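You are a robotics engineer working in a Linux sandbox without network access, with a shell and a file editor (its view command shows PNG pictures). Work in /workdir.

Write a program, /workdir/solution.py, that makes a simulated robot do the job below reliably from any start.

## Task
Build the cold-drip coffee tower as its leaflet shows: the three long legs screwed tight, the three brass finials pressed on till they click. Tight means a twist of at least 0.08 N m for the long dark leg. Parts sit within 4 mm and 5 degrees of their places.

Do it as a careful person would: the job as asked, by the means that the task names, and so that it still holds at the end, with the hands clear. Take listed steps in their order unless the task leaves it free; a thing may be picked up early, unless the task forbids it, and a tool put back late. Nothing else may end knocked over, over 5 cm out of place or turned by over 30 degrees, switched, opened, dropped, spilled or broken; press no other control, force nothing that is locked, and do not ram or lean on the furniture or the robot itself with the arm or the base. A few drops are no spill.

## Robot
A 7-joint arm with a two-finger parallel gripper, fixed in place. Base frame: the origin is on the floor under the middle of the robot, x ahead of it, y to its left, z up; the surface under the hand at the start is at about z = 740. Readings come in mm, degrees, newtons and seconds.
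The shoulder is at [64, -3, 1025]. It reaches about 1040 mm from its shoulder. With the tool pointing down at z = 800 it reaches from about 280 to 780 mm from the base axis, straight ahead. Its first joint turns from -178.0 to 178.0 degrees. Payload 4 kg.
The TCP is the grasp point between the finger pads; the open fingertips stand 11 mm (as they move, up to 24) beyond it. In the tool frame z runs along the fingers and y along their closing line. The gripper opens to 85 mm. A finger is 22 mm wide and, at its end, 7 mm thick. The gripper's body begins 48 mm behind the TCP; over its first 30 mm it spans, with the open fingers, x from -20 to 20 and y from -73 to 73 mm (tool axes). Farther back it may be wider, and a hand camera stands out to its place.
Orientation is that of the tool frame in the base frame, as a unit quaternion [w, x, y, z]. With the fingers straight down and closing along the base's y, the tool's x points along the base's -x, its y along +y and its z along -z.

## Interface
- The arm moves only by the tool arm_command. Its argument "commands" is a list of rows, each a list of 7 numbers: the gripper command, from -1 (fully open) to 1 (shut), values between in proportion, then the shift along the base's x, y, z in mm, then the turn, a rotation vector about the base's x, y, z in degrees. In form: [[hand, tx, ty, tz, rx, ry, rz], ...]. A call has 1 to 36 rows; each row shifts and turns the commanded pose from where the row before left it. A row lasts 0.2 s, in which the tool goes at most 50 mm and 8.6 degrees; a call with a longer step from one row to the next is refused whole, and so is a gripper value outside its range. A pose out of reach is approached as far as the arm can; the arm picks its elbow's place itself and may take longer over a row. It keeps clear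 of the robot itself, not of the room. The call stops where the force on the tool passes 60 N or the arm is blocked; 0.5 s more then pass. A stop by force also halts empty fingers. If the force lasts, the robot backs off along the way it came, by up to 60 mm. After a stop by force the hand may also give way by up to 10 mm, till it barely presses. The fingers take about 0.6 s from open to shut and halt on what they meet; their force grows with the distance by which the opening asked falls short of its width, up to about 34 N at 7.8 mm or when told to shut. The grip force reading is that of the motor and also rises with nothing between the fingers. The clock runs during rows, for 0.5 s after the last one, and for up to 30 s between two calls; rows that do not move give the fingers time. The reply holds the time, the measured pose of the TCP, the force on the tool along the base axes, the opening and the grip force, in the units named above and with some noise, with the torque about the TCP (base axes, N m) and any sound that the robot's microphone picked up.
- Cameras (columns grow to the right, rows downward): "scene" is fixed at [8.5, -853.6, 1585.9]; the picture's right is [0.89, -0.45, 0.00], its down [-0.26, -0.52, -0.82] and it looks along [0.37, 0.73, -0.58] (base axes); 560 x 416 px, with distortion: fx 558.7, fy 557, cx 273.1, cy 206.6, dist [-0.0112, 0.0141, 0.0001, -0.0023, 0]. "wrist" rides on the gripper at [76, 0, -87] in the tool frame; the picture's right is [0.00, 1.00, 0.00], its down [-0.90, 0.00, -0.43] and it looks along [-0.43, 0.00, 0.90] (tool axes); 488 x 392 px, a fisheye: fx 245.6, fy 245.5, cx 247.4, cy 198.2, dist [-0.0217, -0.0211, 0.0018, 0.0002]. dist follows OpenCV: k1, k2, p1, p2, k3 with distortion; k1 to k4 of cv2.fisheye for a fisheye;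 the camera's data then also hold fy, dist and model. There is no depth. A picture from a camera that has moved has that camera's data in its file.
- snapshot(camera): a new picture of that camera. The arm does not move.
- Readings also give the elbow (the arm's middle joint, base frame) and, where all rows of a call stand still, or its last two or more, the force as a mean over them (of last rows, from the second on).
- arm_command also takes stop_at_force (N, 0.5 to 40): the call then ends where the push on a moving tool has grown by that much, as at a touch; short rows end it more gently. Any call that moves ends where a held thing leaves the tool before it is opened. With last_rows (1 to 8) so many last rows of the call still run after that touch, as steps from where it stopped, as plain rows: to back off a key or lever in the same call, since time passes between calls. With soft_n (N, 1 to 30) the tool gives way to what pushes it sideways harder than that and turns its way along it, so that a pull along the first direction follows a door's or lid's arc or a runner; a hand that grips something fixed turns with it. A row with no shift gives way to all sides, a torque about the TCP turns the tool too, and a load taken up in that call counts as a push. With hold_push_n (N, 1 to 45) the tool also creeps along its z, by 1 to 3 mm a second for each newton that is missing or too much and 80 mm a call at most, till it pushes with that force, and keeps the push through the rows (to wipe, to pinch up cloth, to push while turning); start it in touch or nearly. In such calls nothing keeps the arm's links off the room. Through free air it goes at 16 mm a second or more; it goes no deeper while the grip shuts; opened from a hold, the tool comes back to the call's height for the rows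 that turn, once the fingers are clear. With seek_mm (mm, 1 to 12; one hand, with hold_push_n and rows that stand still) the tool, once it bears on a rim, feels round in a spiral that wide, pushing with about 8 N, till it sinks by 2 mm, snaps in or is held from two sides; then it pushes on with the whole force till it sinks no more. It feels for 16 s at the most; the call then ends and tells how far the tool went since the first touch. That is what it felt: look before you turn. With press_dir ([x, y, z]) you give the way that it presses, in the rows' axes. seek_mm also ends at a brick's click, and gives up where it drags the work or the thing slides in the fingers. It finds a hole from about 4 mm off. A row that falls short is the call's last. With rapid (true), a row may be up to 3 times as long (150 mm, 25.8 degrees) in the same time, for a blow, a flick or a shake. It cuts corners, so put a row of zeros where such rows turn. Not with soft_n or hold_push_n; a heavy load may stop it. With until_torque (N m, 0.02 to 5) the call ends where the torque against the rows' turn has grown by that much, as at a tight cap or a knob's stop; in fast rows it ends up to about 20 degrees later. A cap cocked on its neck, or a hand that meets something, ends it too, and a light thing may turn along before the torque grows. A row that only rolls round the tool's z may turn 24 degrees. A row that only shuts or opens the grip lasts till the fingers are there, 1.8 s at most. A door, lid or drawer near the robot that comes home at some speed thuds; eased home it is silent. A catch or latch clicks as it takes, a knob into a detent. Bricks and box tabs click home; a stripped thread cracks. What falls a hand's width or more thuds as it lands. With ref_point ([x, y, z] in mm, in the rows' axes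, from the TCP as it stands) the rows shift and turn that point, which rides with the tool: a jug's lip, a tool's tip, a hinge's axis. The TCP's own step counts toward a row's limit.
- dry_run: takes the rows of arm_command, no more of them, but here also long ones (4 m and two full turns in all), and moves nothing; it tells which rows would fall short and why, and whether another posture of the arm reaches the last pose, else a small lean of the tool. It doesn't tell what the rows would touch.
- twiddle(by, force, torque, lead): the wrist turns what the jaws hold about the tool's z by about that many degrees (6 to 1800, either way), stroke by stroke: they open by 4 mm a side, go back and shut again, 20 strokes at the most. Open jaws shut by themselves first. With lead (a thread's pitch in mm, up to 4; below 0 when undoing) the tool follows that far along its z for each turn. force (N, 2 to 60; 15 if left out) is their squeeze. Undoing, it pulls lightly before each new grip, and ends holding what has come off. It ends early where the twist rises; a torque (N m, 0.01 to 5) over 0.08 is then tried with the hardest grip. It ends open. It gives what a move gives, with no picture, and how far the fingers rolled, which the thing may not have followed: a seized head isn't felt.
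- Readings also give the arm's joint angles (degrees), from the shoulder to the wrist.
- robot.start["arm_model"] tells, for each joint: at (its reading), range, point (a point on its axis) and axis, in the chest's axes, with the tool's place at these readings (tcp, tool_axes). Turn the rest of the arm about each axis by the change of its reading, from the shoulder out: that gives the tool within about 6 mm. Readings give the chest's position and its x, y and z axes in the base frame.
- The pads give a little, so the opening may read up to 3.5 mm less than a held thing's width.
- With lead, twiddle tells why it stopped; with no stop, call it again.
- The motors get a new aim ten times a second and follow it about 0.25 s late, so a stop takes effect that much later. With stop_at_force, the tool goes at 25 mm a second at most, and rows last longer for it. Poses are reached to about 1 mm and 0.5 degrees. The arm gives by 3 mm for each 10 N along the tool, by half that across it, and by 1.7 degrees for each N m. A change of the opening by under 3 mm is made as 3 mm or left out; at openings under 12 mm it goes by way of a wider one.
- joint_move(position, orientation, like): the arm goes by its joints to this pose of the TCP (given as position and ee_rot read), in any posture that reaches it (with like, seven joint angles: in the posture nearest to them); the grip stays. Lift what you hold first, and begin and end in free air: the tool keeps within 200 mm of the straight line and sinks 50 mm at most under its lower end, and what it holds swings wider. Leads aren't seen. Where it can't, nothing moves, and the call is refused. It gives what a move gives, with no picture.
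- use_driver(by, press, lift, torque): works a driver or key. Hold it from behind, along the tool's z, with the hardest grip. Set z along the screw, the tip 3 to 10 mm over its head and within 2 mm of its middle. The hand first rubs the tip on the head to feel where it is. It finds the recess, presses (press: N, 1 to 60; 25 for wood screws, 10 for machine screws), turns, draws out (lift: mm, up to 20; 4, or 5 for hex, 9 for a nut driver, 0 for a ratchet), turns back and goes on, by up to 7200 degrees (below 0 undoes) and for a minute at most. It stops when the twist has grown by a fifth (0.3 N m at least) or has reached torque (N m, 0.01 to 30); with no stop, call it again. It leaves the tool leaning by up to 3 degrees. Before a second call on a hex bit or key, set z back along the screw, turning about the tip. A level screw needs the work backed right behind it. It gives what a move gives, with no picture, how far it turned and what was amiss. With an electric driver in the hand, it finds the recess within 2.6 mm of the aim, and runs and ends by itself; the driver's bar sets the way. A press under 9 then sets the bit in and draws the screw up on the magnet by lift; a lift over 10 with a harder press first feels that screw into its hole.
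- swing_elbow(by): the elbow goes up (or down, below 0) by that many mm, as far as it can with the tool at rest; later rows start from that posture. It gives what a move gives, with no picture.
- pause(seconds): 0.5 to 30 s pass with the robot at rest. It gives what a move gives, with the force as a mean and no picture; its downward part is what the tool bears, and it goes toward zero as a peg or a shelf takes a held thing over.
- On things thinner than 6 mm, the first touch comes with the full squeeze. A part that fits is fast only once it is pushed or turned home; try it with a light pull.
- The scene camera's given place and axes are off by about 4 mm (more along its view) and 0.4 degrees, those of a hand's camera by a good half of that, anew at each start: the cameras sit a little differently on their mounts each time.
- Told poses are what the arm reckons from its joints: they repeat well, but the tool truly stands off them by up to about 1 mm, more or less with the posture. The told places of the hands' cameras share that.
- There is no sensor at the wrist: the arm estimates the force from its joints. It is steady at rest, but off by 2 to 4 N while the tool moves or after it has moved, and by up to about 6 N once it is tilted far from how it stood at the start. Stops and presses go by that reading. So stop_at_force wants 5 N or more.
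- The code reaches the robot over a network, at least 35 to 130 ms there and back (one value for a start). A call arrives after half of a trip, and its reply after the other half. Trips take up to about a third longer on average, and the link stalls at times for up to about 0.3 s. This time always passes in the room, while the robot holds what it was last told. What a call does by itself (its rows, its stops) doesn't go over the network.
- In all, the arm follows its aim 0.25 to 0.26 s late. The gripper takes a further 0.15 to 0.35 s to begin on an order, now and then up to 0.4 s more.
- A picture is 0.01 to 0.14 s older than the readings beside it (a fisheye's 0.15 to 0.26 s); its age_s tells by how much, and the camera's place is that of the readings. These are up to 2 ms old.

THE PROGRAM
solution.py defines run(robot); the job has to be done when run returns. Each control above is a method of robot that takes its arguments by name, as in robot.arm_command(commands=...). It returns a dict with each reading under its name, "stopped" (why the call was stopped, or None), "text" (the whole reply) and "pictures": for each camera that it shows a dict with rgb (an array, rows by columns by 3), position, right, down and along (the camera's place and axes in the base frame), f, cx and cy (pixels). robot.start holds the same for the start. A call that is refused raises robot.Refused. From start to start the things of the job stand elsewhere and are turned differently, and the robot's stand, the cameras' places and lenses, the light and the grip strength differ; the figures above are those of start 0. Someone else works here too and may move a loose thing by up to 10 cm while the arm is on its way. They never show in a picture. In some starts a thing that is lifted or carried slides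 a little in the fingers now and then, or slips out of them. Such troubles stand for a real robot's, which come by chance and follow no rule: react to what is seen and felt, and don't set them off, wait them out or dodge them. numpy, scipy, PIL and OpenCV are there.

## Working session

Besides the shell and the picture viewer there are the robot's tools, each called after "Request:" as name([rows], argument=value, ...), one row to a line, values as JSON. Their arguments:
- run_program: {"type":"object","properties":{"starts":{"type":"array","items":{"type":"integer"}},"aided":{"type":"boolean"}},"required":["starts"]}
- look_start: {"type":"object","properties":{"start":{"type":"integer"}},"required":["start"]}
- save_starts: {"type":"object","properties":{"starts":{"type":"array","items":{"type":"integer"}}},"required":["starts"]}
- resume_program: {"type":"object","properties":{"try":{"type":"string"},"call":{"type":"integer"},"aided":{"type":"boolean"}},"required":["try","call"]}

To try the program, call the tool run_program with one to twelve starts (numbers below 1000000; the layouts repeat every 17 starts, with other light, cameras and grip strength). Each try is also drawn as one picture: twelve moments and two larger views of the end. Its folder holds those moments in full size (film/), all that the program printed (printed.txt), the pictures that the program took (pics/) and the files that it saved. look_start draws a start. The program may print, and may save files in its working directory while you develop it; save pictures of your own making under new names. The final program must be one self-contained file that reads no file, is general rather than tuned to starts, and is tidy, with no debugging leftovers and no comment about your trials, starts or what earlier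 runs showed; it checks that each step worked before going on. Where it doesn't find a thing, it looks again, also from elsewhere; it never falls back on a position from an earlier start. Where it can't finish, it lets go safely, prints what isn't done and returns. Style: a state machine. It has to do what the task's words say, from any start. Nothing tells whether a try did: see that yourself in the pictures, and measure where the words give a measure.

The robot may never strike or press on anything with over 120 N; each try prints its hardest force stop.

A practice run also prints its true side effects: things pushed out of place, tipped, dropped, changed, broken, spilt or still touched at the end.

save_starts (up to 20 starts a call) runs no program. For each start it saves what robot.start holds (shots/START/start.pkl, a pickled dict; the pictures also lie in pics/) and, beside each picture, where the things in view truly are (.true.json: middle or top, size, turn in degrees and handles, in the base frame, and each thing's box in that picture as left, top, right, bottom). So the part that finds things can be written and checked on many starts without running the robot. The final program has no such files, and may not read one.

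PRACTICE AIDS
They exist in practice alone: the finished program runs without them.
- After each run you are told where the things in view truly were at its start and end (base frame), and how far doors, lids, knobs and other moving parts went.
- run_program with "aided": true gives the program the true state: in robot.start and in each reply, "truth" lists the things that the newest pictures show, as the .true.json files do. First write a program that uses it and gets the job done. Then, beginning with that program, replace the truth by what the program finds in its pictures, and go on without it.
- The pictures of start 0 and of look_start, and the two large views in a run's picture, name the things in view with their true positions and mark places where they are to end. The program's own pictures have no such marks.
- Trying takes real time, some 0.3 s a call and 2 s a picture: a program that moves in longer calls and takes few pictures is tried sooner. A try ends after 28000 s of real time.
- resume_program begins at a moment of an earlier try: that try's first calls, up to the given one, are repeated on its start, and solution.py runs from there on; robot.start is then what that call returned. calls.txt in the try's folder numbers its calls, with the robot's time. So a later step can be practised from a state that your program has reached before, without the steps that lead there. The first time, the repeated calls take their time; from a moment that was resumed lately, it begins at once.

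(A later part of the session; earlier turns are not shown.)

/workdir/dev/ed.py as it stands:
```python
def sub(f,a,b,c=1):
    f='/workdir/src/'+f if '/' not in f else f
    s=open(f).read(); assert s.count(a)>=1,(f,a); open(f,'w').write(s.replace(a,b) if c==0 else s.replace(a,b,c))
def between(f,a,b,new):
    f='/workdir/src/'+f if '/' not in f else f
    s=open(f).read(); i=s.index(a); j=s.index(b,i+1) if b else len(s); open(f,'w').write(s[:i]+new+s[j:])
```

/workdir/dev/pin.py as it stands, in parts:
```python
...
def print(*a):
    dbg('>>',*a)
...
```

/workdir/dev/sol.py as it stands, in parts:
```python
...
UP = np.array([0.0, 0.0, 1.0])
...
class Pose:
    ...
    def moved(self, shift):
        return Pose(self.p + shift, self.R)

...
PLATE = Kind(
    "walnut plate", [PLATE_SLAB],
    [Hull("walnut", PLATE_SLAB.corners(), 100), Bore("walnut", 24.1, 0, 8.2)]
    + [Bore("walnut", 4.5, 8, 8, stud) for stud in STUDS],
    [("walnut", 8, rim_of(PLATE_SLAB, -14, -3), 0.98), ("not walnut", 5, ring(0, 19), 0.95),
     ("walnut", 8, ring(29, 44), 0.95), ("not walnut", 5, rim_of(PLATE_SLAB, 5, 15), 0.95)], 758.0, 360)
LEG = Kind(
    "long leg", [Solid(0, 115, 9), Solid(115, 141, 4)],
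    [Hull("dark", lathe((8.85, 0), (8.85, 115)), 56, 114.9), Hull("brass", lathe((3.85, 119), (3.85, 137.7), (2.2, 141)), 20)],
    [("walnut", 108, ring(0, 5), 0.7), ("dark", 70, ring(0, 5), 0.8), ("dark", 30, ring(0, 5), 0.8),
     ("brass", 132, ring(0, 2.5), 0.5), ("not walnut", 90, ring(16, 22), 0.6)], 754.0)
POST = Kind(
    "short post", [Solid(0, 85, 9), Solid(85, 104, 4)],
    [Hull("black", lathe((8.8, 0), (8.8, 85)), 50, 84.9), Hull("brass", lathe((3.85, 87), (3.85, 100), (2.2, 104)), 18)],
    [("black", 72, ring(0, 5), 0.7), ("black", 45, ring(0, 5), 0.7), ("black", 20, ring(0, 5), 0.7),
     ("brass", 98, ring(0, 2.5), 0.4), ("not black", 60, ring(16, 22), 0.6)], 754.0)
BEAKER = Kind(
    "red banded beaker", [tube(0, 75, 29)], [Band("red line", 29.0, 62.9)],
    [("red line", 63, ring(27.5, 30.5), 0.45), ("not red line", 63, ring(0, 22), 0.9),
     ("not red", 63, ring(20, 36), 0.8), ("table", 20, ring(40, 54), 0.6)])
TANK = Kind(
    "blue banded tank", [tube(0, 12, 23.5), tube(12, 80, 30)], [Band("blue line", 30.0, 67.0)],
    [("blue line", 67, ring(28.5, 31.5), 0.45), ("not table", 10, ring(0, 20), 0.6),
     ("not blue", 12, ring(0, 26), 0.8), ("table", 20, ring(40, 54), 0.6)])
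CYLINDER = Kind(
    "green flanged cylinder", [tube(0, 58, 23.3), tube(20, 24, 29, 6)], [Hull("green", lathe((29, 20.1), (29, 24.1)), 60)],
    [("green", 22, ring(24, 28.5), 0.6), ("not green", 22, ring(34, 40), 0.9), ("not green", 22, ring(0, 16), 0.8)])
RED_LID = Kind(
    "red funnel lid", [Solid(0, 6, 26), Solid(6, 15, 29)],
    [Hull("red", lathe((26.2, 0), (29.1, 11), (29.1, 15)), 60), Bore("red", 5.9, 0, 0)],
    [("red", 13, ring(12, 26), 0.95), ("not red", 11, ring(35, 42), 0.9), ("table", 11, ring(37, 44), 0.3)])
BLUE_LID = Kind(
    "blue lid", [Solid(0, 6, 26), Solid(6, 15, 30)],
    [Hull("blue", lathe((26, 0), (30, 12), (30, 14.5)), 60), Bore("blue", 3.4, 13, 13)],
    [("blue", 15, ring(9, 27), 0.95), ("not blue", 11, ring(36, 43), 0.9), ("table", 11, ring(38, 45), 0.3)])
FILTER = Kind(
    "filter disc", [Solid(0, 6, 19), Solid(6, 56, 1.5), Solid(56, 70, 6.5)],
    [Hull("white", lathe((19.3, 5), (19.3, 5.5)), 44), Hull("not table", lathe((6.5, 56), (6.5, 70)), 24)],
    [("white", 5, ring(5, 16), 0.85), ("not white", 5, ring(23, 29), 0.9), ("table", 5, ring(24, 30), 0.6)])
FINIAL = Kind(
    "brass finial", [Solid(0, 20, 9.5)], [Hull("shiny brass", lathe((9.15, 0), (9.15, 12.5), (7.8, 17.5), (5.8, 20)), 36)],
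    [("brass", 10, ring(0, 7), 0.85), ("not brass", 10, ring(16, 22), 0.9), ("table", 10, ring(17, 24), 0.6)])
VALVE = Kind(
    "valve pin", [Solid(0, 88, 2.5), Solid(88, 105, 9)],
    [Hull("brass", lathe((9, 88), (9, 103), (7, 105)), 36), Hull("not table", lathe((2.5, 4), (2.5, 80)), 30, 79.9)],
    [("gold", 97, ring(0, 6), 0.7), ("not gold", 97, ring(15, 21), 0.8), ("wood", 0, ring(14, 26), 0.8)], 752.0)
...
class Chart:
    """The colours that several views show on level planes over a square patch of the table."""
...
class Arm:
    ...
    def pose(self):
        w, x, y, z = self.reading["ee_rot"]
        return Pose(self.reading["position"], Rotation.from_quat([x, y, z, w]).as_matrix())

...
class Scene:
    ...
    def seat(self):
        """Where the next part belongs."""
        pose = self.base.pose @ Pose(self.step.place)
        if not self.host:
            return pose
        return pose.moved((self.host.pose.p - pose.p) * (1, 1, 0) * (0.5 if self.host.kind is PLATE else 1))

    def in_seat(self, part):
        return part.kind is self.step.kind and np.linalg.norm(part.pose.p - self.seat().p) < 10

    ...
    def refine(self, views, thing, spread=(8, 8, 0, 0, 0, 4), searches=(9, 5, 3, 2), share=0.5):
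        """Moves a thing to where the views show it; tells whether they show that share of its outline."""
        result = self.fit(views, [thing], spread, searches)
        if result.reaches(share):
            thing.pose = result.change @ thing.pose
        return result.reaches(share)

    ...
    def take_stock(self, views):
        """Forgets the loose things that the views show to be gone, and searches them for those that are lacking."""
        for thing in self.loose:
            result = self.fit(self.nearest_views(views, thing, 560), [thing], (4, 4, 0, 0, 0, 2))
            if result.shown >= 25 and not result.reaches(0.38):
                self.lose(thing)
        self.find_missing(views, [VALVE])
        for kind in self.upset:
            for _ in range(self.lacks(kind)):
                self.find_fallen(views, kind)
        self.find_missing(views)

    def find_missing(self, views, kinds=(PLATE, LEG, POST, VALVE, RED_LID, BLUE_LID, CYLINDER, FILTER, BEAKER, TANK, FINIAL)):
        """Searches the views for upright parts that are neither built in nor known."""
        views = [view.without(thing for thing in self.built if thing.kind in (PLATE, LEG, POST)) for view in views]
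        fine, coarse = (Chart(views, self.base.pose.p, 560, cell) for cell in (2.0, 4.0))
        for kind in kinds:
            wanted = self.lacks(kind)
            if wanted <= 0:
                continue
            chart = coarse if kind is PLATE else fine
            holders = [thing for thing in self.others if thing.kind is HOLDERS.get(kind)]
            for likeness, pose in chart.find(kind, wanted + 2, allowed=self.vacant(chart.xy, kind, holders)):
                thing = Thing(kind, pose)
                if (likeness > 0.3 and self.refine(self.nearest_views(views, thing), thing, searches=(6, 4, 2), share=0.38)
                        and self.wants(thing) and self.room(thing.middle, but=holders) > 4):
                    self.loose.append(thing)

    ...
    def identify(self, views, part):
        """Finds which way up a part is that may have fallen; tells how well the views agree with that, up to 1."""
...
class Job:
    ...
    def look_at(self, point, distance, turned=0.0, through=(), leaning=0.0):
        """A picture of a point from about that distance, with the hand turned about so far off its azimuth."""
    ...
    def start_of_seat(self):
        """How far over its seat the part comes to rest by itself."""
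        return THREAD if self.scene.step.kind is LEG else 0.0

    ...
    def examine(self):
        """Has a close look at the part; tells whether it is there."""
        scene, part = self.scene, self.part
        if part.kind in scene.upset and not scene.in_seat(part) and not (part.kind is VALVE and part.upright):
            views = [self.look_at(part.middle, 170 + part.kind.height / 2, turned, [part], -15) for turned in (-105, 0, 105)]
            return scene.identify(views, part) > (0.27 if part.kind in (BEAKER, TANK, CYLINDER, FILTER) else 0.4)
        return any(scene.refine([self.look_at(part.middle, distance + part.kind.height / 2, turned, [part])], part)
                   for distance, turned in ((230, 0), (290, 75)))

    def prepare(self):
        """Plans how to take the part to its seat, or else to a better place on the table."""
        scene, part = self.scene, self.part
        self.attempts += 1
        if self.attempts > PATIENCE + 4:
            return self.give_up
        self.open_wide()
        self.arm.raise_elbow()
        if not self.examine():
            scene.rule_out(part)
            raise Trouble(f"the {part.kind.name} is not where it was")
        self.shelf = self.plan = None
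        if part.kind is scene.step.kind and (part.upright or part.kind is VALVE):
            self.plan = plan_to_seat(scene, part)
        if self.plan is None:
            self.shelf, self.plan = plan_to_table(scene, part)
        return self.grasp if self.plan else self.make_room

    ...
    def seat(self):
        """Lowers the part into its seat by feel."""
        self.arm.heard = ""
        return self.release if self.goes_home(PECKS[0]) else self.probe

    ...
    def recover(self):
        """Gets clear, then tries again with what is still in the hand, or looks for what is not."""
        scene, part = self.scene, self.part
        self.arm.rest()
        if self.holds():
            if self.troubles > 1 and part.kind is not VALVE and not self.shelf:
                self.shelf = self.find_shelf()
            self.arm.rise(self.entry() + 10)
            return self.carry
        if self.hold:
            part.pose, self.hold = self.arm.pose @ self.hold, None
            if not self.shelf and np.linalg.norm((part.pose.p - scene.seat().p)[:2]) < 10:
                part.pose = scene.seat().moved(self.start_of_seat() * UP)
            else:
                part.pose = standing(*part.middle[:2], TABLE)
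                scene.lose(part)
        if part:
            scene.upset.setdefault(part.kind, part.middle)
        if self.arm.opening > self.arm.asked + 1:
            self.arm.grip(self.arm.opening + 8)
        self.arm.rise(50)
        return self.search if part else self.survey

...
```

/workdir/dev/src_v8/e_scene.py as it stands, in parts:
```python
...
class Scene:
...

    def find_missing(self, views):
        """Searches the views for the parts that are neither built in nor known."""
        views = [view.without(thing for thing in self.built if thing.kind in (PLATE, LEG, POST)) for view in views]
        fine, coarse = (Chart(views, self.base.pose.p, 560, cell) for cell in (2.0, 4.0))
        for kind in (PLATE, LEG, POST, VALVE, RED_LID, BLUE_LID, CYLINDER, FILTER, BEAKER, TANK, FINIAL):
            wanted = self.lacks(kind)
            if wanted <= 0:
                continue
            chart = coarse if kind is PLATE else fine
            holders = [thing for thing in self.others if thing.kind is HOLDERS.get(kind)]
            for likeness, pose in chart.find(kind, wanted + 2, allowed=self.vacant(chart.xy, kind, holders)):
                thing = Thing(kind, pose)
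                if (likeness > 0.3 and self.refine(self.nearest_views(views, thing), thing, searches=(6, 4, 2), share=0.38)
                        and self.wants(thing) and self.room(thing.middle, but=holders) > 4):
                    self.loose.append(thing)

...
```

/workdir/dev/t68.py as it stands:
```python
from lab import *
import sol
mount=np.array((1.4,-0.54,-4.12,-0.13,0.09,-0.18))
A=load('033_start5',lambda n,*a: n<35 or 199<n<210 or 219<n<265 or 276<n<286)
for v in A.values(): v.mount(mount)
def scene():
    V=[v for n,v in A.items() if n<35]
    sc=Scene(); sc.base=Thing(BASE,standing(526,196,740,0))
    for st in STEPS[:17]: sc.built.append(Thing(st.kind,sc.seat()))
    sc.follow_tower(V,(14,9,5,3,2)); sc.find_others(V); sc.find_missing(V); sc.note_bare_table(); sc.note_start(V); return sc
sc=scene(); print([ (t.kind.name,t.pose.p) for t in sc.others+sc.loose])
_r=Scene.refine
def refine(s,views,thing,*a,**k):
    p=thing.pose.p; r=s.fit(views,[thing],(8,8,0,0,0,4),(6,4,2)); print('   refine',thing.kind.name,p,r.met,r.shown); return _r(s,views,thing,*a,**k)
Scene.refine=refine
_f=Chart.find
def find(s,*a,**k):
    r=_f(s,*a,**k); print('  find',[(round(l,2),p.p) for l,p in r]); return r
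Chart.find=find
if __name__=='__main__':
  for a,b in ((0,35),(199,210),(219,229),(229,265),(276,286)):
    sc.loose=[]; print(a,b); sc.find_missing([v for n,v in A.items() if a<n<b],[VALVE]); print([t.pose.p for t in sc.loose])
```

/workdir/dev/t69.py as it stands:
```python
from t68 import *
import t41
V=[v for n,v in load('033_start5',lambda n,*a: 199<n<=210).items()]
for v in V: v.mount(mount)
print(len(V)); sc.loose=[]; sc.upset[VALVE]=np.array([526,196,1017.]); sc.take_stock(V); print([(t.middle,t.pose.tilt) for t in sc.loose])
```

```bash
cd /workdir/dev; cat > /tmp/e.py <<'E'
from ed import *
sub('e_scene.py','''        self.find_missing(views, [VALVE])
''','')
sub('e_scene.py','''    def find_missing(self, views, kinds=(PLATE, LEG, POST, VALVE, RED_LID, BLUE_LID, CYLINDER, FILTER, BEAKER, TANK, FINIAL)):''','''    def find_missing(self, views):''')
sub('e_scene.py','''        for kind in kinds:
''','''        for kind in (PLATE, LEG, POST, VALVE, RED_LID, BLUE_LID, CYLINDER, FILTER, BEAKER, TANK, FINIAL):
''')
between('g_job.py','''        scene, part = self.scene, self.part
        if part.kind in scene.upset and not scene.in_seat(part) and not''','''    def prepare(self):''','''        scene, part = self.scene, self.part
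        in_stand = part.kind is VALVE and part.upright
        if part.kind in scene.upset and not scene.in_seat(part) and not in_stand:
            views = [self.look_at(part.middle, 170 + part.kind.height / 2, turned, [part], -15) for turned in (-105, 0, 105)]
            return scene.identify(views, part) > (0.27 if part.kind in (BEAKER, TANK, CYLINDER, FILTER) else 0.4)
        views = (self.look_at(part.middle, distance + part.kind.height / 2, turned, [part], -15 * in_stand)
                 for distance, turned in ((230, 0), (290, 75)))
        return any(scene.refine([view], part) for view in views)

''')
sub('g_job.py','''                part.pose = scene.seat().moved(self.start_of_seat() * UP)
            else:''','''                part.pose = scene.seat().moved(self.start_of_seat() * UP)
            elif part.kind is VALVE and part.upright and np.linalg.norm((part.pose.p - self.origin.p)[:2]) < 25:
                part.pose = self.origin
            else:''')
sub('/workdir/dev/t68.py',',[VALVE]); print',' ); print')
E
PYTHONPATH=. python /tmp/e.py; cat ../src/[a-z]_*.py > sol.py; python t69.py; cat > t70.py <<'E'
from lab import *
_f=Chart.find
def find(s,kind,*a,**k):
    r=_f(s,kind,*a,**k)
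    if kind is VALVE: print('  valve',[round(l,2) for l,p in r],end=' ')
    return r
Chart.find=find
exec(open('t39.py').read().replace('from lab import *',''))
E
(python t70.py 016_start0 016_start1 019_start2 020_start3 016_start4 029_start5 019_start6 019_start7 025_start8 029_start9 > /tmp/o1 2>&1 &) ; python t70.py 019_start10 019_start11 020_start12 020_start13 020_start14 020_start15 020_start16 027_start2 028_start4 > /tmp/o2 2>&1; sleep 20; cat /tmp/o1 /tmp/o2
```

```text
[('rack', array([545.76, -44.92, 740.  ])), ('stand', array([414.25,   1.59, 740.  ])), ('leaflet', array([703.95, 369.94, 740.  ])), ('valve pin', array([412.67,   0.83, 752.  ]))]
3
   id [ 560.85  205.8  1058.5 ] 0.94 [ 559.17  204.69 1058.5 ] 86 -165
   id [ 470.45   80.44 1031.7 ] 0.19 [ 474.65   93.16 1031.65] 157 -140
   id [431.45  32.44 812.5 ] 0.31 [428.77  13.   793.58] 177 93
[(array([ 559.17,  204.69, 1058.5 ]), 86.0)]
  valve [1.14, 0.57, 0.5] 016_start0 18 4 675
Traceback (most recent call last):
  File "/workdir/dev/t70.py", line 8, in <module>
    exec(open('t39.py').read().replace('from lab import *',''))
    ~~~~^^^^^^^^^^^^^^^^^^^^^^^^^^^^^^^^^^^^^^^^^^^^^^^^^^^^^^^
  File "<string>", line 4, in <module>
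  File "/workdir/dev/t70.py", line 4, in find
    r=_f(s,kind,*a,**k)
  File "/workdir/dev/sol.py", line 641, in find
    return self.peaks([standing(0, 0, z, yaw) for yaw in yaws], (self.likeness(kind, z, yaw) for yaw in yaws),
           ~~~~~~~~~~^^^^^^^^^^^^^^^^^^^^^^^^^^^^^^^^^^^^^^^^^^^^^^^^^^^^^^^^^^^^^^^^^^^^^^^^^^^^^^^^^^^^^^^^^
  File "/workdir/dev/sol.py", line 628, in peaks
    for k, score in enumerate(scores):
                    ~~~~~~~~~^^^^^^^^
  File "/workdir/dev/sol.py", line 641, in <genexpr>
    return self.peaks([standing(0, 0, z, yaw) for yaw in yaws], (self.likeness(kind, z, yaw) for yaw in yaws),
                                                                 ~~~~~~~~~~~~~^^^^^^^^^^^^^^
  File "/workdir/dev/sol.py", line 613, in likeness
    for plane in self.layer(colour, z + height)), share)
                 ~~~~~~~~~~^^^^^^^^^^^^^^^^^^^^
  File "/workdir/dev/sol.py", line 601, in layer
    seen = (weights > 0.03).astype(np.float32)
           ^^^^^^^^^^^^^^^^^^^^^^^
AttributeError: 'bool' object has no attribute 'astype'
  valve [1.12, 0.88, 0.44] 019_start10 18 4 808
  valve [1.14, 0.61, 0.43] 019_start11 18 4 762
  valve [1.13, 0.68, 0.39] 020_start12 18 4 781
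  valve [1.14, 0.66, 0.38] 020_start13 18 4 701
  valve [1.12, 0.47, 0.46] 020_start14 18 4 796
  valve [1.12, 0.42, 0.38] 020_start15 18 4 760
  valve [1.15, 0.4, 0.27] 020_start16 18 4 787
  valve [1.15, 0.66, 0.37] 027_start2 18 4 689
  valve [1.14, 0.52, 0.43] 028_start4 18 4 712
```

```bash
cd /workdir/dev; (python t70.py 025_start1 019_start2 020_start3 029_start5 > /tmp/o1 2>&1 &) ; python t70.py 019_start6 019_start7 025_start8 029_start9 2>&1; sleep 8; cat /tmp/o1; rm -rf src_v9; cp -r ../src src_v9; ./build.sh final; cd ..; awk 'length>130{print FILENAME": "FNR": "length}' solution.py; python - <<'E'
import ast,re
s=open('/workdir/solution.py').read(); t=ast.parse(s)
names=[n.name for n in ast.walk(t) if isinstance(n,(ast.FunctionDef,ast.ClassDef))]
print([n for n in set(names) if len(re.findall(r'\b'+n+r'\b',s))<2], len(s.split('\n')))
E
diff dev/src_v8/g_job.py src/g_job.py | head -120
```

```text
  valve [1.09, 0.45, 0.42] 019_start6 18 4 686
  valve [1.12, 0.72, 0.65] 019_start7 18 4 733
  valve [1.12, 0.8, 0.23] 025_start8 18 4 766
  valve [1.14, 0.92, 0.33] 029_start9 18 4 807
  valve [1.13, 0.63, 0.48] 025_start1 18 4 681
  valve [1.15, 0.68, 0.37] 019_start2 18 4 689
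  valve [1.08, 0.73, 0.32] 020_start3 18 4 785
  valve [1.15, 0.55, 0.49] 029_start5 18 4 702
['__call__', '__matmul__', '__post_init__'] 2102
118a119,122
>     def pivot(self):
>         """A frame between the pads, with its axes across them, toward them and up."""
>         return standing(*self.part.pose(self.plan.grip.middle), bearing(self.arm.pose.R[:, 1]) - 90)
> 
120,122c124
<         """Fits the held part's outline; `spread` is across the pads, toward them and up."""
<         pivot = standing(*self.part.pose(self.plan.grip.middle), bearing(self.arm.pose.R[:, 1]) - 90)
<         return self.scene.fit([view], [self.part], spread, searches, pivot)
---
>         return self.scene.fit([view], [self.part], spread, searches, self.pivot())
135a138,159
>     def come_within_reach(self):
>         """Turns the goal about its axis where the arm could not otherwise hold the part straight over it."""
>         rests = [standing(0, 0, 0, spin) @ self.plan.rest for spin in sorted(wrap(np.array(ALL_ROUND)), key=abs)]
>         tools = [(self.scene.seat() @ rest @ self.hold.inverse()).moved((self.entry() + 16) * UP) for rest in rests]
>         best = np.argmax([min(slack(tool.p, tool.R), -3) for tool in tools])
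>         if best:
>             self.plan.rest = rests[best]
>             self.arm.follow([tools[best]])
> 
>     def sight_pin(self):
>         """Holds the valve pin beside the lid's hole, where its tip shows well, and follows it where it has swung."""
>         for _ in range(3):
>             self.arm.settle(self.tool_at_goal(self.entry() + 16).moved(17 * self.arm.pose.R[:, 1]), self.hold.p)
>             view = self.picture().without(thing for thing in self.scene.built if thing.kind is FINIAL)
>             self.confirm_hold()
>             pivot = self.pivot()
>             swing = find_swing(view, self.part, pivot)
>             self.hold = self.arm.pose.inverse() @ Pose(pivot.p, pivot.R @ turn(swing)) @ pivot.inverse() @ self.part.pose
>             self.come_within_reach()
>             if np.linalg.norm(swing) < 2:
>                 return
> 
150a175,176
>         if self.part.kind is VALVE:
>             self.sight_pin()
251c277,278
<         if part.kind in scene.upset and not scene.in_seat(part):
---
>         in_stand = part.kind is VALVE and part.upright
>         if part.kind in scene.upset and not scene.in_seat(part) and not in_stand:
254,255c281,283
<         return any(scene.refine([self.look_at(part.middle, distance + part.kind.height / 2, turned, [part])], part)
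<                    for distance, turned in ((230, 0), (290, 75)))
---
>         views = (self.look_at(part.middle, distance + part.kind.height / 2, turned, [part], -15 * in_stand)
>                  for distance, turned in ((230, 0), (290, 75)))
>         return any(scene.refine([view], part) for view in views)
461c489
<             if scene.refine(views, part, (2, 2, 0.5, 2, 2, 2), (5, 3, 2, 2), share=0.38):
---
>             if scene.refine(views, part, (2, 2, 0.5, 2, 2, 2), (5, 3, 2, 2), 0.6 if part.kind is VALVE else 0.38):
463a492,493
>             if part.kind is VALVE:
>                 scene.lose(part)
490a521,522
>             elif part.kind is VALVE and part.upright and np.linalg.norm((part.pose.p - self.origin.p)[:2]) < 25:
>                 part.pose = self.origin
```

```bash
cd /workdir; ls; wc -l solution.py src/*.py; python -c "import ast;ast.parse(open('solution.py').read())"; grep -n "hook\|rec.pkl\|log.txt\|open(" solution.py | head
```

```text
dev
pics
runs
shots
solution.py
src
start0
tmp
  2101 solution.py
    94 src/a_head.py
   376 src/b_shapes.py
   304 src/c_sight.py
   223 src/d_arm.py
   289 src/e_scene.py
   254 src/f_plan.py
   561 src/g_job.py
  4202 total
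```

Request:
run_program(starts=[33,29,20,27,28,31])

```text
start 33: the program ran to its end; ended at 2144 s after 1026 calls; force stops 0; side effects: none; picture: runs/034_start33/film.png
truly, at the start (base frame, mm): walnut plate middle [460.0, 587.0, 762.0], turned -101.0 degrees; walnut plate middle [626.0, 553.0, 762.0], turned -101.0 degrees; short black post middle [591.0, 81.0, 806.0], turned -93.0 degrees; short black post middle [589.0, 26.0, 806.0], turned -93.0 degrees; short black post middle [586.0, -29.0, 806.0], turned -93.0 degrees; red banded beaker middle [656.0, 407.0, 777.0], turned -154.0 degrees; red funnel lid middle [426.0, 93.0, 747.0], turned -167.0 degrees; green flanged cylinder middle [421.0, 413.0, 769.0], turned 152.0 degrees; stalked filter disc middle [704.0, 188.0, 775.0], turned 0.0 degrees; blue banded tank middle [379.0, 265.0, 780.0], turned 108.0 degrees; blue tank lid middle [498.0, -117.0, 747.0], turned -133.0 degrees; valve pin middle [443.0, -19.0, 804.0], turned -116.0 degrees; long dark leg middle [661.0, 78.0, 824.0], turned -93.0 degrees; brass finial middle [658.0, 267.0, 750.0], turned 48.0 degrees; long dark leg middle [658.0, 23.0, 824.0], turned -93.0 degrees; brass finial middle [753.0, -96.0, 750.0], turned -24.0 degrees
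truly, at the end (base frame, mm): walnut plate middle [537.0, 245.0, 975.0], turned -90.0 degrees; walnut plate middle [538.0, 244.0, 882.0], turned -90.0 degrees; short black post middle [491.0, 185.0, 938.0], turned -123.0 degrees; short black post middle [490.0, 305.0, 938.0], turned -62.0 degrees; red banded beaker middle [525.0, 244.0, 800.0], turned -48.0 degrees; green flanged cylinder middle [526.0, 245.0, 895.0], turned 137.0 degrees; blue banded tank middle [526.0, 244.0, 1003.0], turned 64.0 degrees; blue tank lid middle [525.0, 243.0, 1045.0], turned -87.0 degrees; valve pin middle [525.0, 243.0, 1017.0], turned -85.0 degrees; brass finial middle [584.0, 245.0, 990.0], turned 153.0 degrees; long dark leg middle [491.0, 185.0, 834.0], turned -122.0 degrees; brass finial middle [490.0, 305.0, 990.0], turned 23.0 degrees; long dark leg middle [490.0, 305.0, 834.0], turned -63.0 degrees; brass finial middle [491.0, 185.0, 990.0], turned -44.0 degrees; wooden needle stand middle [444.0, -19.0, 775.0], turned -116.0 degrees; drip tower base middle [537.0, 245.0, 757.0], turned -90.0 degrees
trouble with part 14: the brass finial is not where it was
the tower is built

start 29: the program ran to its end; ended at 2234 s after 1127 calls; force stops 0; side effects: none; picture: runs/034_start29/film.png
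truly, at the start (base frame, mm): walnut plate middle [487.0, 544.0, 762.0], turned -99.0 degrees; walnut plate middle [654.0, 517.0, 762.0], turned -99.0 degrees; short black post middle [658.0, 46.0, 806.0], turned -91.0 degrees; short black post middle [657.0, -9.0, 806.0], turned -91.0 degrees; short black post middle [656.0, -64.0, 806.0], turned -91.0 degrees; red banded beaker middle [716.0, 353.0, 777.0], turned 172.0 degrees; red funnel lid middle [687.0, -216.0, 747.0], turned -84.0 degrees; green flanged cylinder middle [487.0, 132.0, 769.0], turned 10.0 degrees; stalked filter disc middle [580.0, -138.0, 775.0], turned -33.0 degrees; blue banded tank middle [488.0, 302.0, 780.0], turned 53.0 degrees; blue tank lid middle [551.0, -59.0, 747.0], turned -12.0 degrees; valve pin middle [455.0, 16.0, 804.0], turned -71.0 degrees; long dark leg middle [728.0, 45.0, 824.0], turned -91.0 degrees; brass finial middle [415.0, -116.0, 750.0], turned 34.0 degrees; long dark leg middle [727.0, -10.0, 824.0], turned -91.0 degrees; brass finial middle [783.0, 237.0, 750.0], turned -39.0 degrees
truly, at the end (base frame, mm): walnut plate middle [637.0, 195.0, 975.0], turned -90.0 degrees; walnut plate middle [637.0, 195.0, 882.0], turned -90.0 degrees; short black post middle [683.0, 195.0, 938.0], turned -136.0 degrees; short black post middle [590.0, 135.0, 938.0], turned -14.0 degrees; short black post middle [590.0, 255.0, 938.0], turned -61.0 degrees; red banded beaker middle [626.0, 194.0, 800.0], turned -56.0 degrees; green flanged cylinder middle [626.0, 194.0, 895.0], turned -38.0 degrees; stalked filter disc middle [627.0, 194.0, 905.0], turned 3.0 degrees; blue banded tank middle [625.0, 195.0, 1003.0], turned 39.0 degrees; blue tank lid middle [625.0, 194.0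, 1045.0], turned 48.0 degrees; valve pin middle [626.0, 194.0, 1017.0], turned -100.0 degrees; long dark leg middle [683.0, 195.0, 834.0], turned -136.0 degrees; brass finial middle [590.0, 255.0, 990.0], turned 78.0 degrees; long dark leg middle [590.0, 135.0, 834.0], turned -10.0 degrees; brass finial middle [683.0, 195.0, 990.0], turned -90.0 degrees; long dark leg middle [590.0, 255.0, 834.0], turned -62.0 degrees
trouble with part 8: the arm was stopped on its way: stopped in row 10: the held thing left the tool; the commanded pose is now the measured one
the tower is built

start 20: the program ran to its end; ended at 2126 s after 1076 calls; force stops 0; side effects: none; picture: runs/034_start20/film.png
truly, at the start (base frame, mm): walnut plate middle [462.0, 553.0, 762.0], turned -91.0 degrees; walnut plate middle [632.0, 550.0, 762.0], turned -91.0 degrees; short black post middle [592.0, 135.0, 806.0], turned -84.0 degrees; short black post middle [597.0, 81.0, 806.0], turned -84.0 degrees; short black post middle [603.0, 26.0, 806.0], turned -84.0 degrees; red banded beaker middle [463.0, 424.0, 777.0], turned 179.0 degrees; red funnel lid middle [398.0, -58.0, 747.0], turned -87.0 degrees; green flanged cylinder middle [422.0, 185.0, 769.0], turned -99.0 degrees; stalked filter disc middle [507.0, 64.0, 775.0], turned -122.0 degrees; blue banded tank middle [410.0, 284.0, 780.0], turned 158.0 degrees; blue tank lid middle [682.0, -64.0, 747.0], turned 143.0 degrees; valve pin middle [412.0, 70.0, 804.0], turned -97.0 degrees; long dark leg middle [662.0, 142.0, 824.0], turned -84.0 degrees; brass finial middle [814.0, 160.0, 750.0], turned 113.0 degrees; long dark leg middle [667.0, 88.0, 824.0], turned -84.0 degrees; brass finial middle [748.0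, 343.0, 750.0], turned -172.0 degrees
truly, at the end (base frame, mm): walnut plate middle [587.0, 296.0, 975.0], turned -90.0 degrees; walnut plate middle [587.0, 295.0, 882.0], turned -90.0 degrees; short black post middle [540.0, 236.0, 938.0], turned -129.0 degrees; short black post middle [540.0, 356.0, 938.0], turned -54.0 degrees; red banded beaker middle [575.0, 296.0, 800.0], turned 135.0 degrees; green flanged cylinder middle [575.0, 295.0, 895.0], turned -93.0 degrees; stalked filter disc middle [575.0, 296.0, 905.0], turned -108.0 degrees; blue banded tank middle [576.0, 295.0, 1003.0], turned 144.0 degrees; blue tank lid middle [576.0, 296.0, 1045.0], turned 172.0 degrees; valve pin middle [577.0, 296.0, 1017.0], turned -22.0 degrees; long dark leg middle [633.0, 295.0, 834.0], turned -114.0 degrees; brass finial middle [540.0, 356.0, 990.0], turned 130.0 degrees; long dark leg middle [540.0, 235.0, 834.0], turned -115.0 degrees; brass finial middle [633.0, 295.0, 990.0], turned 174.0 degrees; long dark leg middle [540.0, 356.0, 834.0], turned -54.0 degrees; brass finial middle [540.0, 236.0, 990.0], turned 10.0 degrees
trouble with part 7: the green flanged cylinder is not where it was
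the tower is built

start 27: the program ran to its end; ended at 3702 s after 1806 calls; force stops 0; side effects: none; picture: runs/034_start27/film.png
truly, at the start (base frame, mm): walnut plate middle [507.0, 436.0, 762.0], turned -99.0 degrees; walnut plate middle [675.0, 410.0, 762.0], turned -99.0 degrees; short black post middle [660.0, -50.0, 806.0], turned -90.0 degrees; short black post middle [660.0, -105.0, 806.0], turned -90.0 degrees; short black post middle [660.0, -160.0, 806.0], turned -90.0 degrees; red banded beaker middle [680.0, 272.0, 777.0], turned -114.0 degrees; red funnel lid middle [827.0, -256.0, 747.0], turned 87.0 degrees; green flanged cylinder middle [494.0, 99.0, 769.0], turned -50.0 degrees; stalked filter disc middle [833.0, 15.0, 775.0], turned 110.0 degrees; blue banded tank middle [484.0, 1.0, 780.0], turned -134.0 degrees; blue tank lid middle [529.0, -300.0, 747.0], turned -13.0 degrees; valve pin middle [525.0, -103.0, 804.0], turned -104.0 degrees; long dark leg middle [730.0, -50.0, 824.0], turned -90.0 degrees; brass finial middle [536.0, -214.0, 750.0], turned -85.0 degrees; long dark leg middle [730.0, -105.0, 824.0], turned -90.0 degrees; brass finial middle [696.0, -248.0, 750.0], turned 125.0 degrees
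truly, at the end (base frame, mm): walnut plate middle [637.0, 94.0, 975.0], turned -90.0 degrees; walnut plate middle [637.0, 95.0, 882.0], turned -90.0 degrees; short black post middle [683.0, 95.0, 938.0], turned -15.0 degrees; short black post middle [590.0, 35.0, 938.0], turned -29.0 degrees; short black post middle [590.0, 155.0, 938.0], turned -60.0 degrees; red banded beaker middle [625.0, 94.0, 800.0], turned 126.0 degrees; red funnel lid middle [626.0, 94.0, 839.0], turned 163.0 degrees; green flanged cylinder middle [625.0, 94.0, 895.0], turned -95.0 degrees; stalked filter disc middle [625.0, 93.0, 905.0], turned 124.0 degrees; blue banded tank middle [627.0, 93.0, 1003.0], turned -178.0 degrees; blue tank lid middle [453.0, 18.0, 747.0], turned 65.0 degrees; valve pin middle [549.0, 274.0, 746.0], turned -167.0 degrees; long dark leg middle [683.0, 95.0, 834.0], turned -15.0 degrees; brass finial middle [590.0, 35.0, 990.0], turned -51.0 degrees; long dark leg middle [590.0, 35.0, 834.0], turned -27.0 degrees; brass finial middle [590.0, 155.0, 990.0], turned 156.0 degrees
trouble with part 3: the arm was stopped on its way: stopped in row 9: the held thing left the tool; the commanded pose is now the measured one
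trouble with part 16: the blue banded tank is not where it was
trouble with part 17: the arm was stopped on its way: stopped in row 36: the held thing left the tool; the commanded pose is now the measured one
trouble with part 17: the fingers did not close on the blue lid
trouble with part 18: the seat is not to be felt where it should be
trouble with part 18: the valve pin has slipped out of the fingers
trouble with part 18: the seat is not to be felt where it should be
trouble with part 18: the seat is not to be felt where it should be
trouble with part 18: the seat is not to be felt where it should be
trouble with part 18: the seat is not to be felt where it should be
trouble with part 18: the seat is not to be felt where it should be
trouble with part 18: the seat is not to be felt where it should be
trouble with part 18: the seat is not to be felt where it should be
trouble with part 18: the seat is not to be felt where it should be
trouble with part 18: the seat is not to be felt where it should be
trouble with part 18: the seat is not to be felt where it should be
trouble with part 18: the seat is not to be felt where it should be
not done: valve pin

start 28: the program ran to its end; ended at 1996 s after 1031 calls; force stops 0; side effects: none; picture: runs/034_start28/film.png
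truly, at the start (base frame, mm): walnut plate middle [692.0, 120.0, 762.0], turned -125.0 degrees; walnut plate middle [831.0, 22.0, 762.0], turned -125.0 degrees; short black post middle [506.0, -280.0, 806.0], turned -135.0 degrees; short black post middle [468.0, -319.0, 806.0], turned -135.0 degrees; short black post middle [429.0, -358.0, 806.0], turned -135.0 degrees; red banded beaker middle [710.0, -248.0, 777.0], turned -44.0 degrees; red funnel lid middle [652.0, -477.0, 747.0], turned -88.0 degrees; green flanged cylinder middle [721.0, -77.0, 769.0], turned -157.0 degrees; stalked filter disc middle [390.0, -475.0, 775.0], turned 43.0 degrees; blue banded tank middle [420.0, -131.0, 780.0], turned 108.0 degrees; blue tank lid middle [263.0, -361.0, 747.0], turned -49.0 degrees; valve pin middle [371.0, -225.0, 804.0], turned -118.0 degrees; long dark leg middle [556.0, -329.0, 824.0], turned -135.0 degrees; brass finial middle [301.0, -168.0, 750.0], turned -4.0 degrees; long dark leg middle [517.0, -368.0, 824.0], turned -135.0 degrees; brass finial middle [619.0, -30.0, 750.0], turned -73.0 degrees
truly, at the end (base frame, mm): walnut plate middle [588.0, -172.0, 882.0], turned -135.0 degrees; walnut plate middle [588.0, -172.0, 975.0], turned -135.0 degrees; short black post middle [621.0, -204.0, 938.0], turned 166.0 degrees; short black post middle [513.0, -180.0, 938.0], turned -165.0 degrees; short black post middle [598.0, -96.0, 938.0], turned -104.0 degrees; red banded beaker middle [579.0, -163.0, 800.0], turned 46.0 degrees; green flanged cylinder middle [580.0, -164.0, 895.0], turned -172.0 degrees; blue banded tank middle [580.0, -164.0, 1003.0], turned 63.0 degrees; blue tank lid middle [579.0, -164.0, 1045.0], turned -4.0 degrees; valve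 pin middle [579.0, -164.0, 1017.0], turned -103.0 degrees; long dark leg middle [621.0, -204.0, 834.0], turned -165.0 degrees; brass finial middle [513.0, -180.0, 990.0], turned 56.0 degrees; long dark leg middle [513.0, -181.0, 834.0], turned -165.0 degrees; brass finial middle [621.0, -204.0, 990.0], turned -44.0 degrees; long dark leg middle [598.0, -96.0, 834.0], turned -106.0 degrees; brass finial middle [598.0, -96.0, 990.0], turned -28.0 degrees
the tower is built

start 31: the program ran to its end; ended at 2249 s after 1136 calls; force stops 0; side effects: none; picture: runs/034_start31/film.png
truly, at the start (base frame, mm): walnut plate middle [455.0, 389.0, 762.0], turned -91.0 degrees; walnut plate middle [625.0, 386.0, 762.0], turned -91.0 degrees; short black post middle [596.0, -46.0, 806.0], turned -83.0 degrees; short black post middle [603.0, -101.0, 806.0], turned -83.0 degrees; short black post middle [610.0, -155.0, 806.0], turned -83.0 degrees; red banded beaker middle [650.0, 246.0, 777.0], turned 172.0 degrees; red funnel lid middle [465.0, -307.0, 747.0], turned 110.0 degrees; green flanged cylinder middle [409.0, 116.0, 769.0], turned 30.0 degrees; stalked filter disc middle [847.0, -121.0, 775.0], turned -1.0 degrees; blue banded tank middle [474.0, 261.0, 780.0], turned -170.0 degrees; blue tank lid middle [429.0, -184.0, 747.0], turned 175.0 degrees; valve pin middle [439.0, -99.0, 804.0], turned -76.0 degrees; long dark leg middle [665.0, -37.0, 824.0], turned -83.0 degrees; brass finial middle [457.0, 15.0, 750.0], turned 114.0 degrees; long dark leg middle [672.0, -92.0, 824.0], turned -83.0 degrees; brass finial middle [517.0, -113.0, 750.0], turned 40.0 degrees
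truly, at the end (base frame, mm): walnut plate middle [588.0, 96.0, 975.0], turned -90.0 degrees; walnut plate middle [588.0, 96.0, 882.0], turned -90.0 degrees; short black post middle [542.0, 35.0, 938.0], turned -37.0 degrees; short black post middle [541.0, 155.0, 938.0], turned -52.0 degrees; red banded beaker middle [577.0, 96.0, 800.0], turned -173.0 degrees; green flanged cylinder middle [576.0, 96.0, 895.0], turned 27.0 degrees; stalked filter disc middle [576.0, 97.0, 905.0], turned 29.0 degrees; blue banded tank middle [576.0, 96.0, 1003.0], turned 177.0 degrees; blue tank lid middle [577.0, 96.0, 1045.0], turned -125.0 degrees; valve pin middle [577.0, 96.0, 1017.0], turned -45.0 degrees; brass finial middle [635.0, 96.0, 990.0], turned -159.0 degrees; long dark leg middle [541.0, 35.0, 834.0], turned -24.0 degrees; brass finial middle [542.0, 35.0, 990.0], turned 127.0 degrees; long dark leg middle [541.0, 155.0, 834.0], turned -53.0 degrees; brass finial middle [541.0, 155.0, 990.0], turned 152.0 degrees; wooden needle stand middle [440.0, -98.0, 775.0], turned -76.0 degrees
trouble with part 14: the arm was stopped on its way: stopped in row 7: the held thing left the tool; the commanded pose is now the measured one
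the tower is built
```

```bash
cd /workdir; ls runs/034_start27; cat runs/034_start27/printed.txt; wc -l runs/034_start27/calls.txt; ls runs/034_start27/pics | wc -l
```

```text
calls.txt
film
film.png
pics
printed.txt
solution.py
trouble with part 3: the arm was stopped on its way: stopped in row 9: the held thing left the tool; the commanded pose is now the measured one
trouble with part 16: the blue banded tank is not where it was
trouble with part 17: the arm was stopped on its way: stopped in row 36: the held thing left the tool; the commanded pose is now the measured one
trouble with part 17: the fingers did not close on the blue lid
trouble with part 18: the seat is not to be felt where it should be
trouble with part 18: the valve pin has slipped out of the fingers
trouble with part 18: the seat is not to be felt where it should be
trouble with part 18: the seat is not to be felt where it should be
trouble with part 18: the seat is not to be felt where it should be
trouble with part 18: the seat is not to be felt where it should be
trouble with part 18: the seat is not to be felt where it should be
trouble with part 18: the seat is not to be felt where it should be
trouble with part 18: the seat is not to be felt where it should be
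trouble with part 18: the seat is not to be felt where it should be
trouble with part 18: the seat is not to be felt where it should be
trouble with part 18: the seat is not to be felt where it should be
trouble with part 18: the seat is not to be felt where it should be
not done: valve pin
1806 runs/034_start27/calls.txt
436
```

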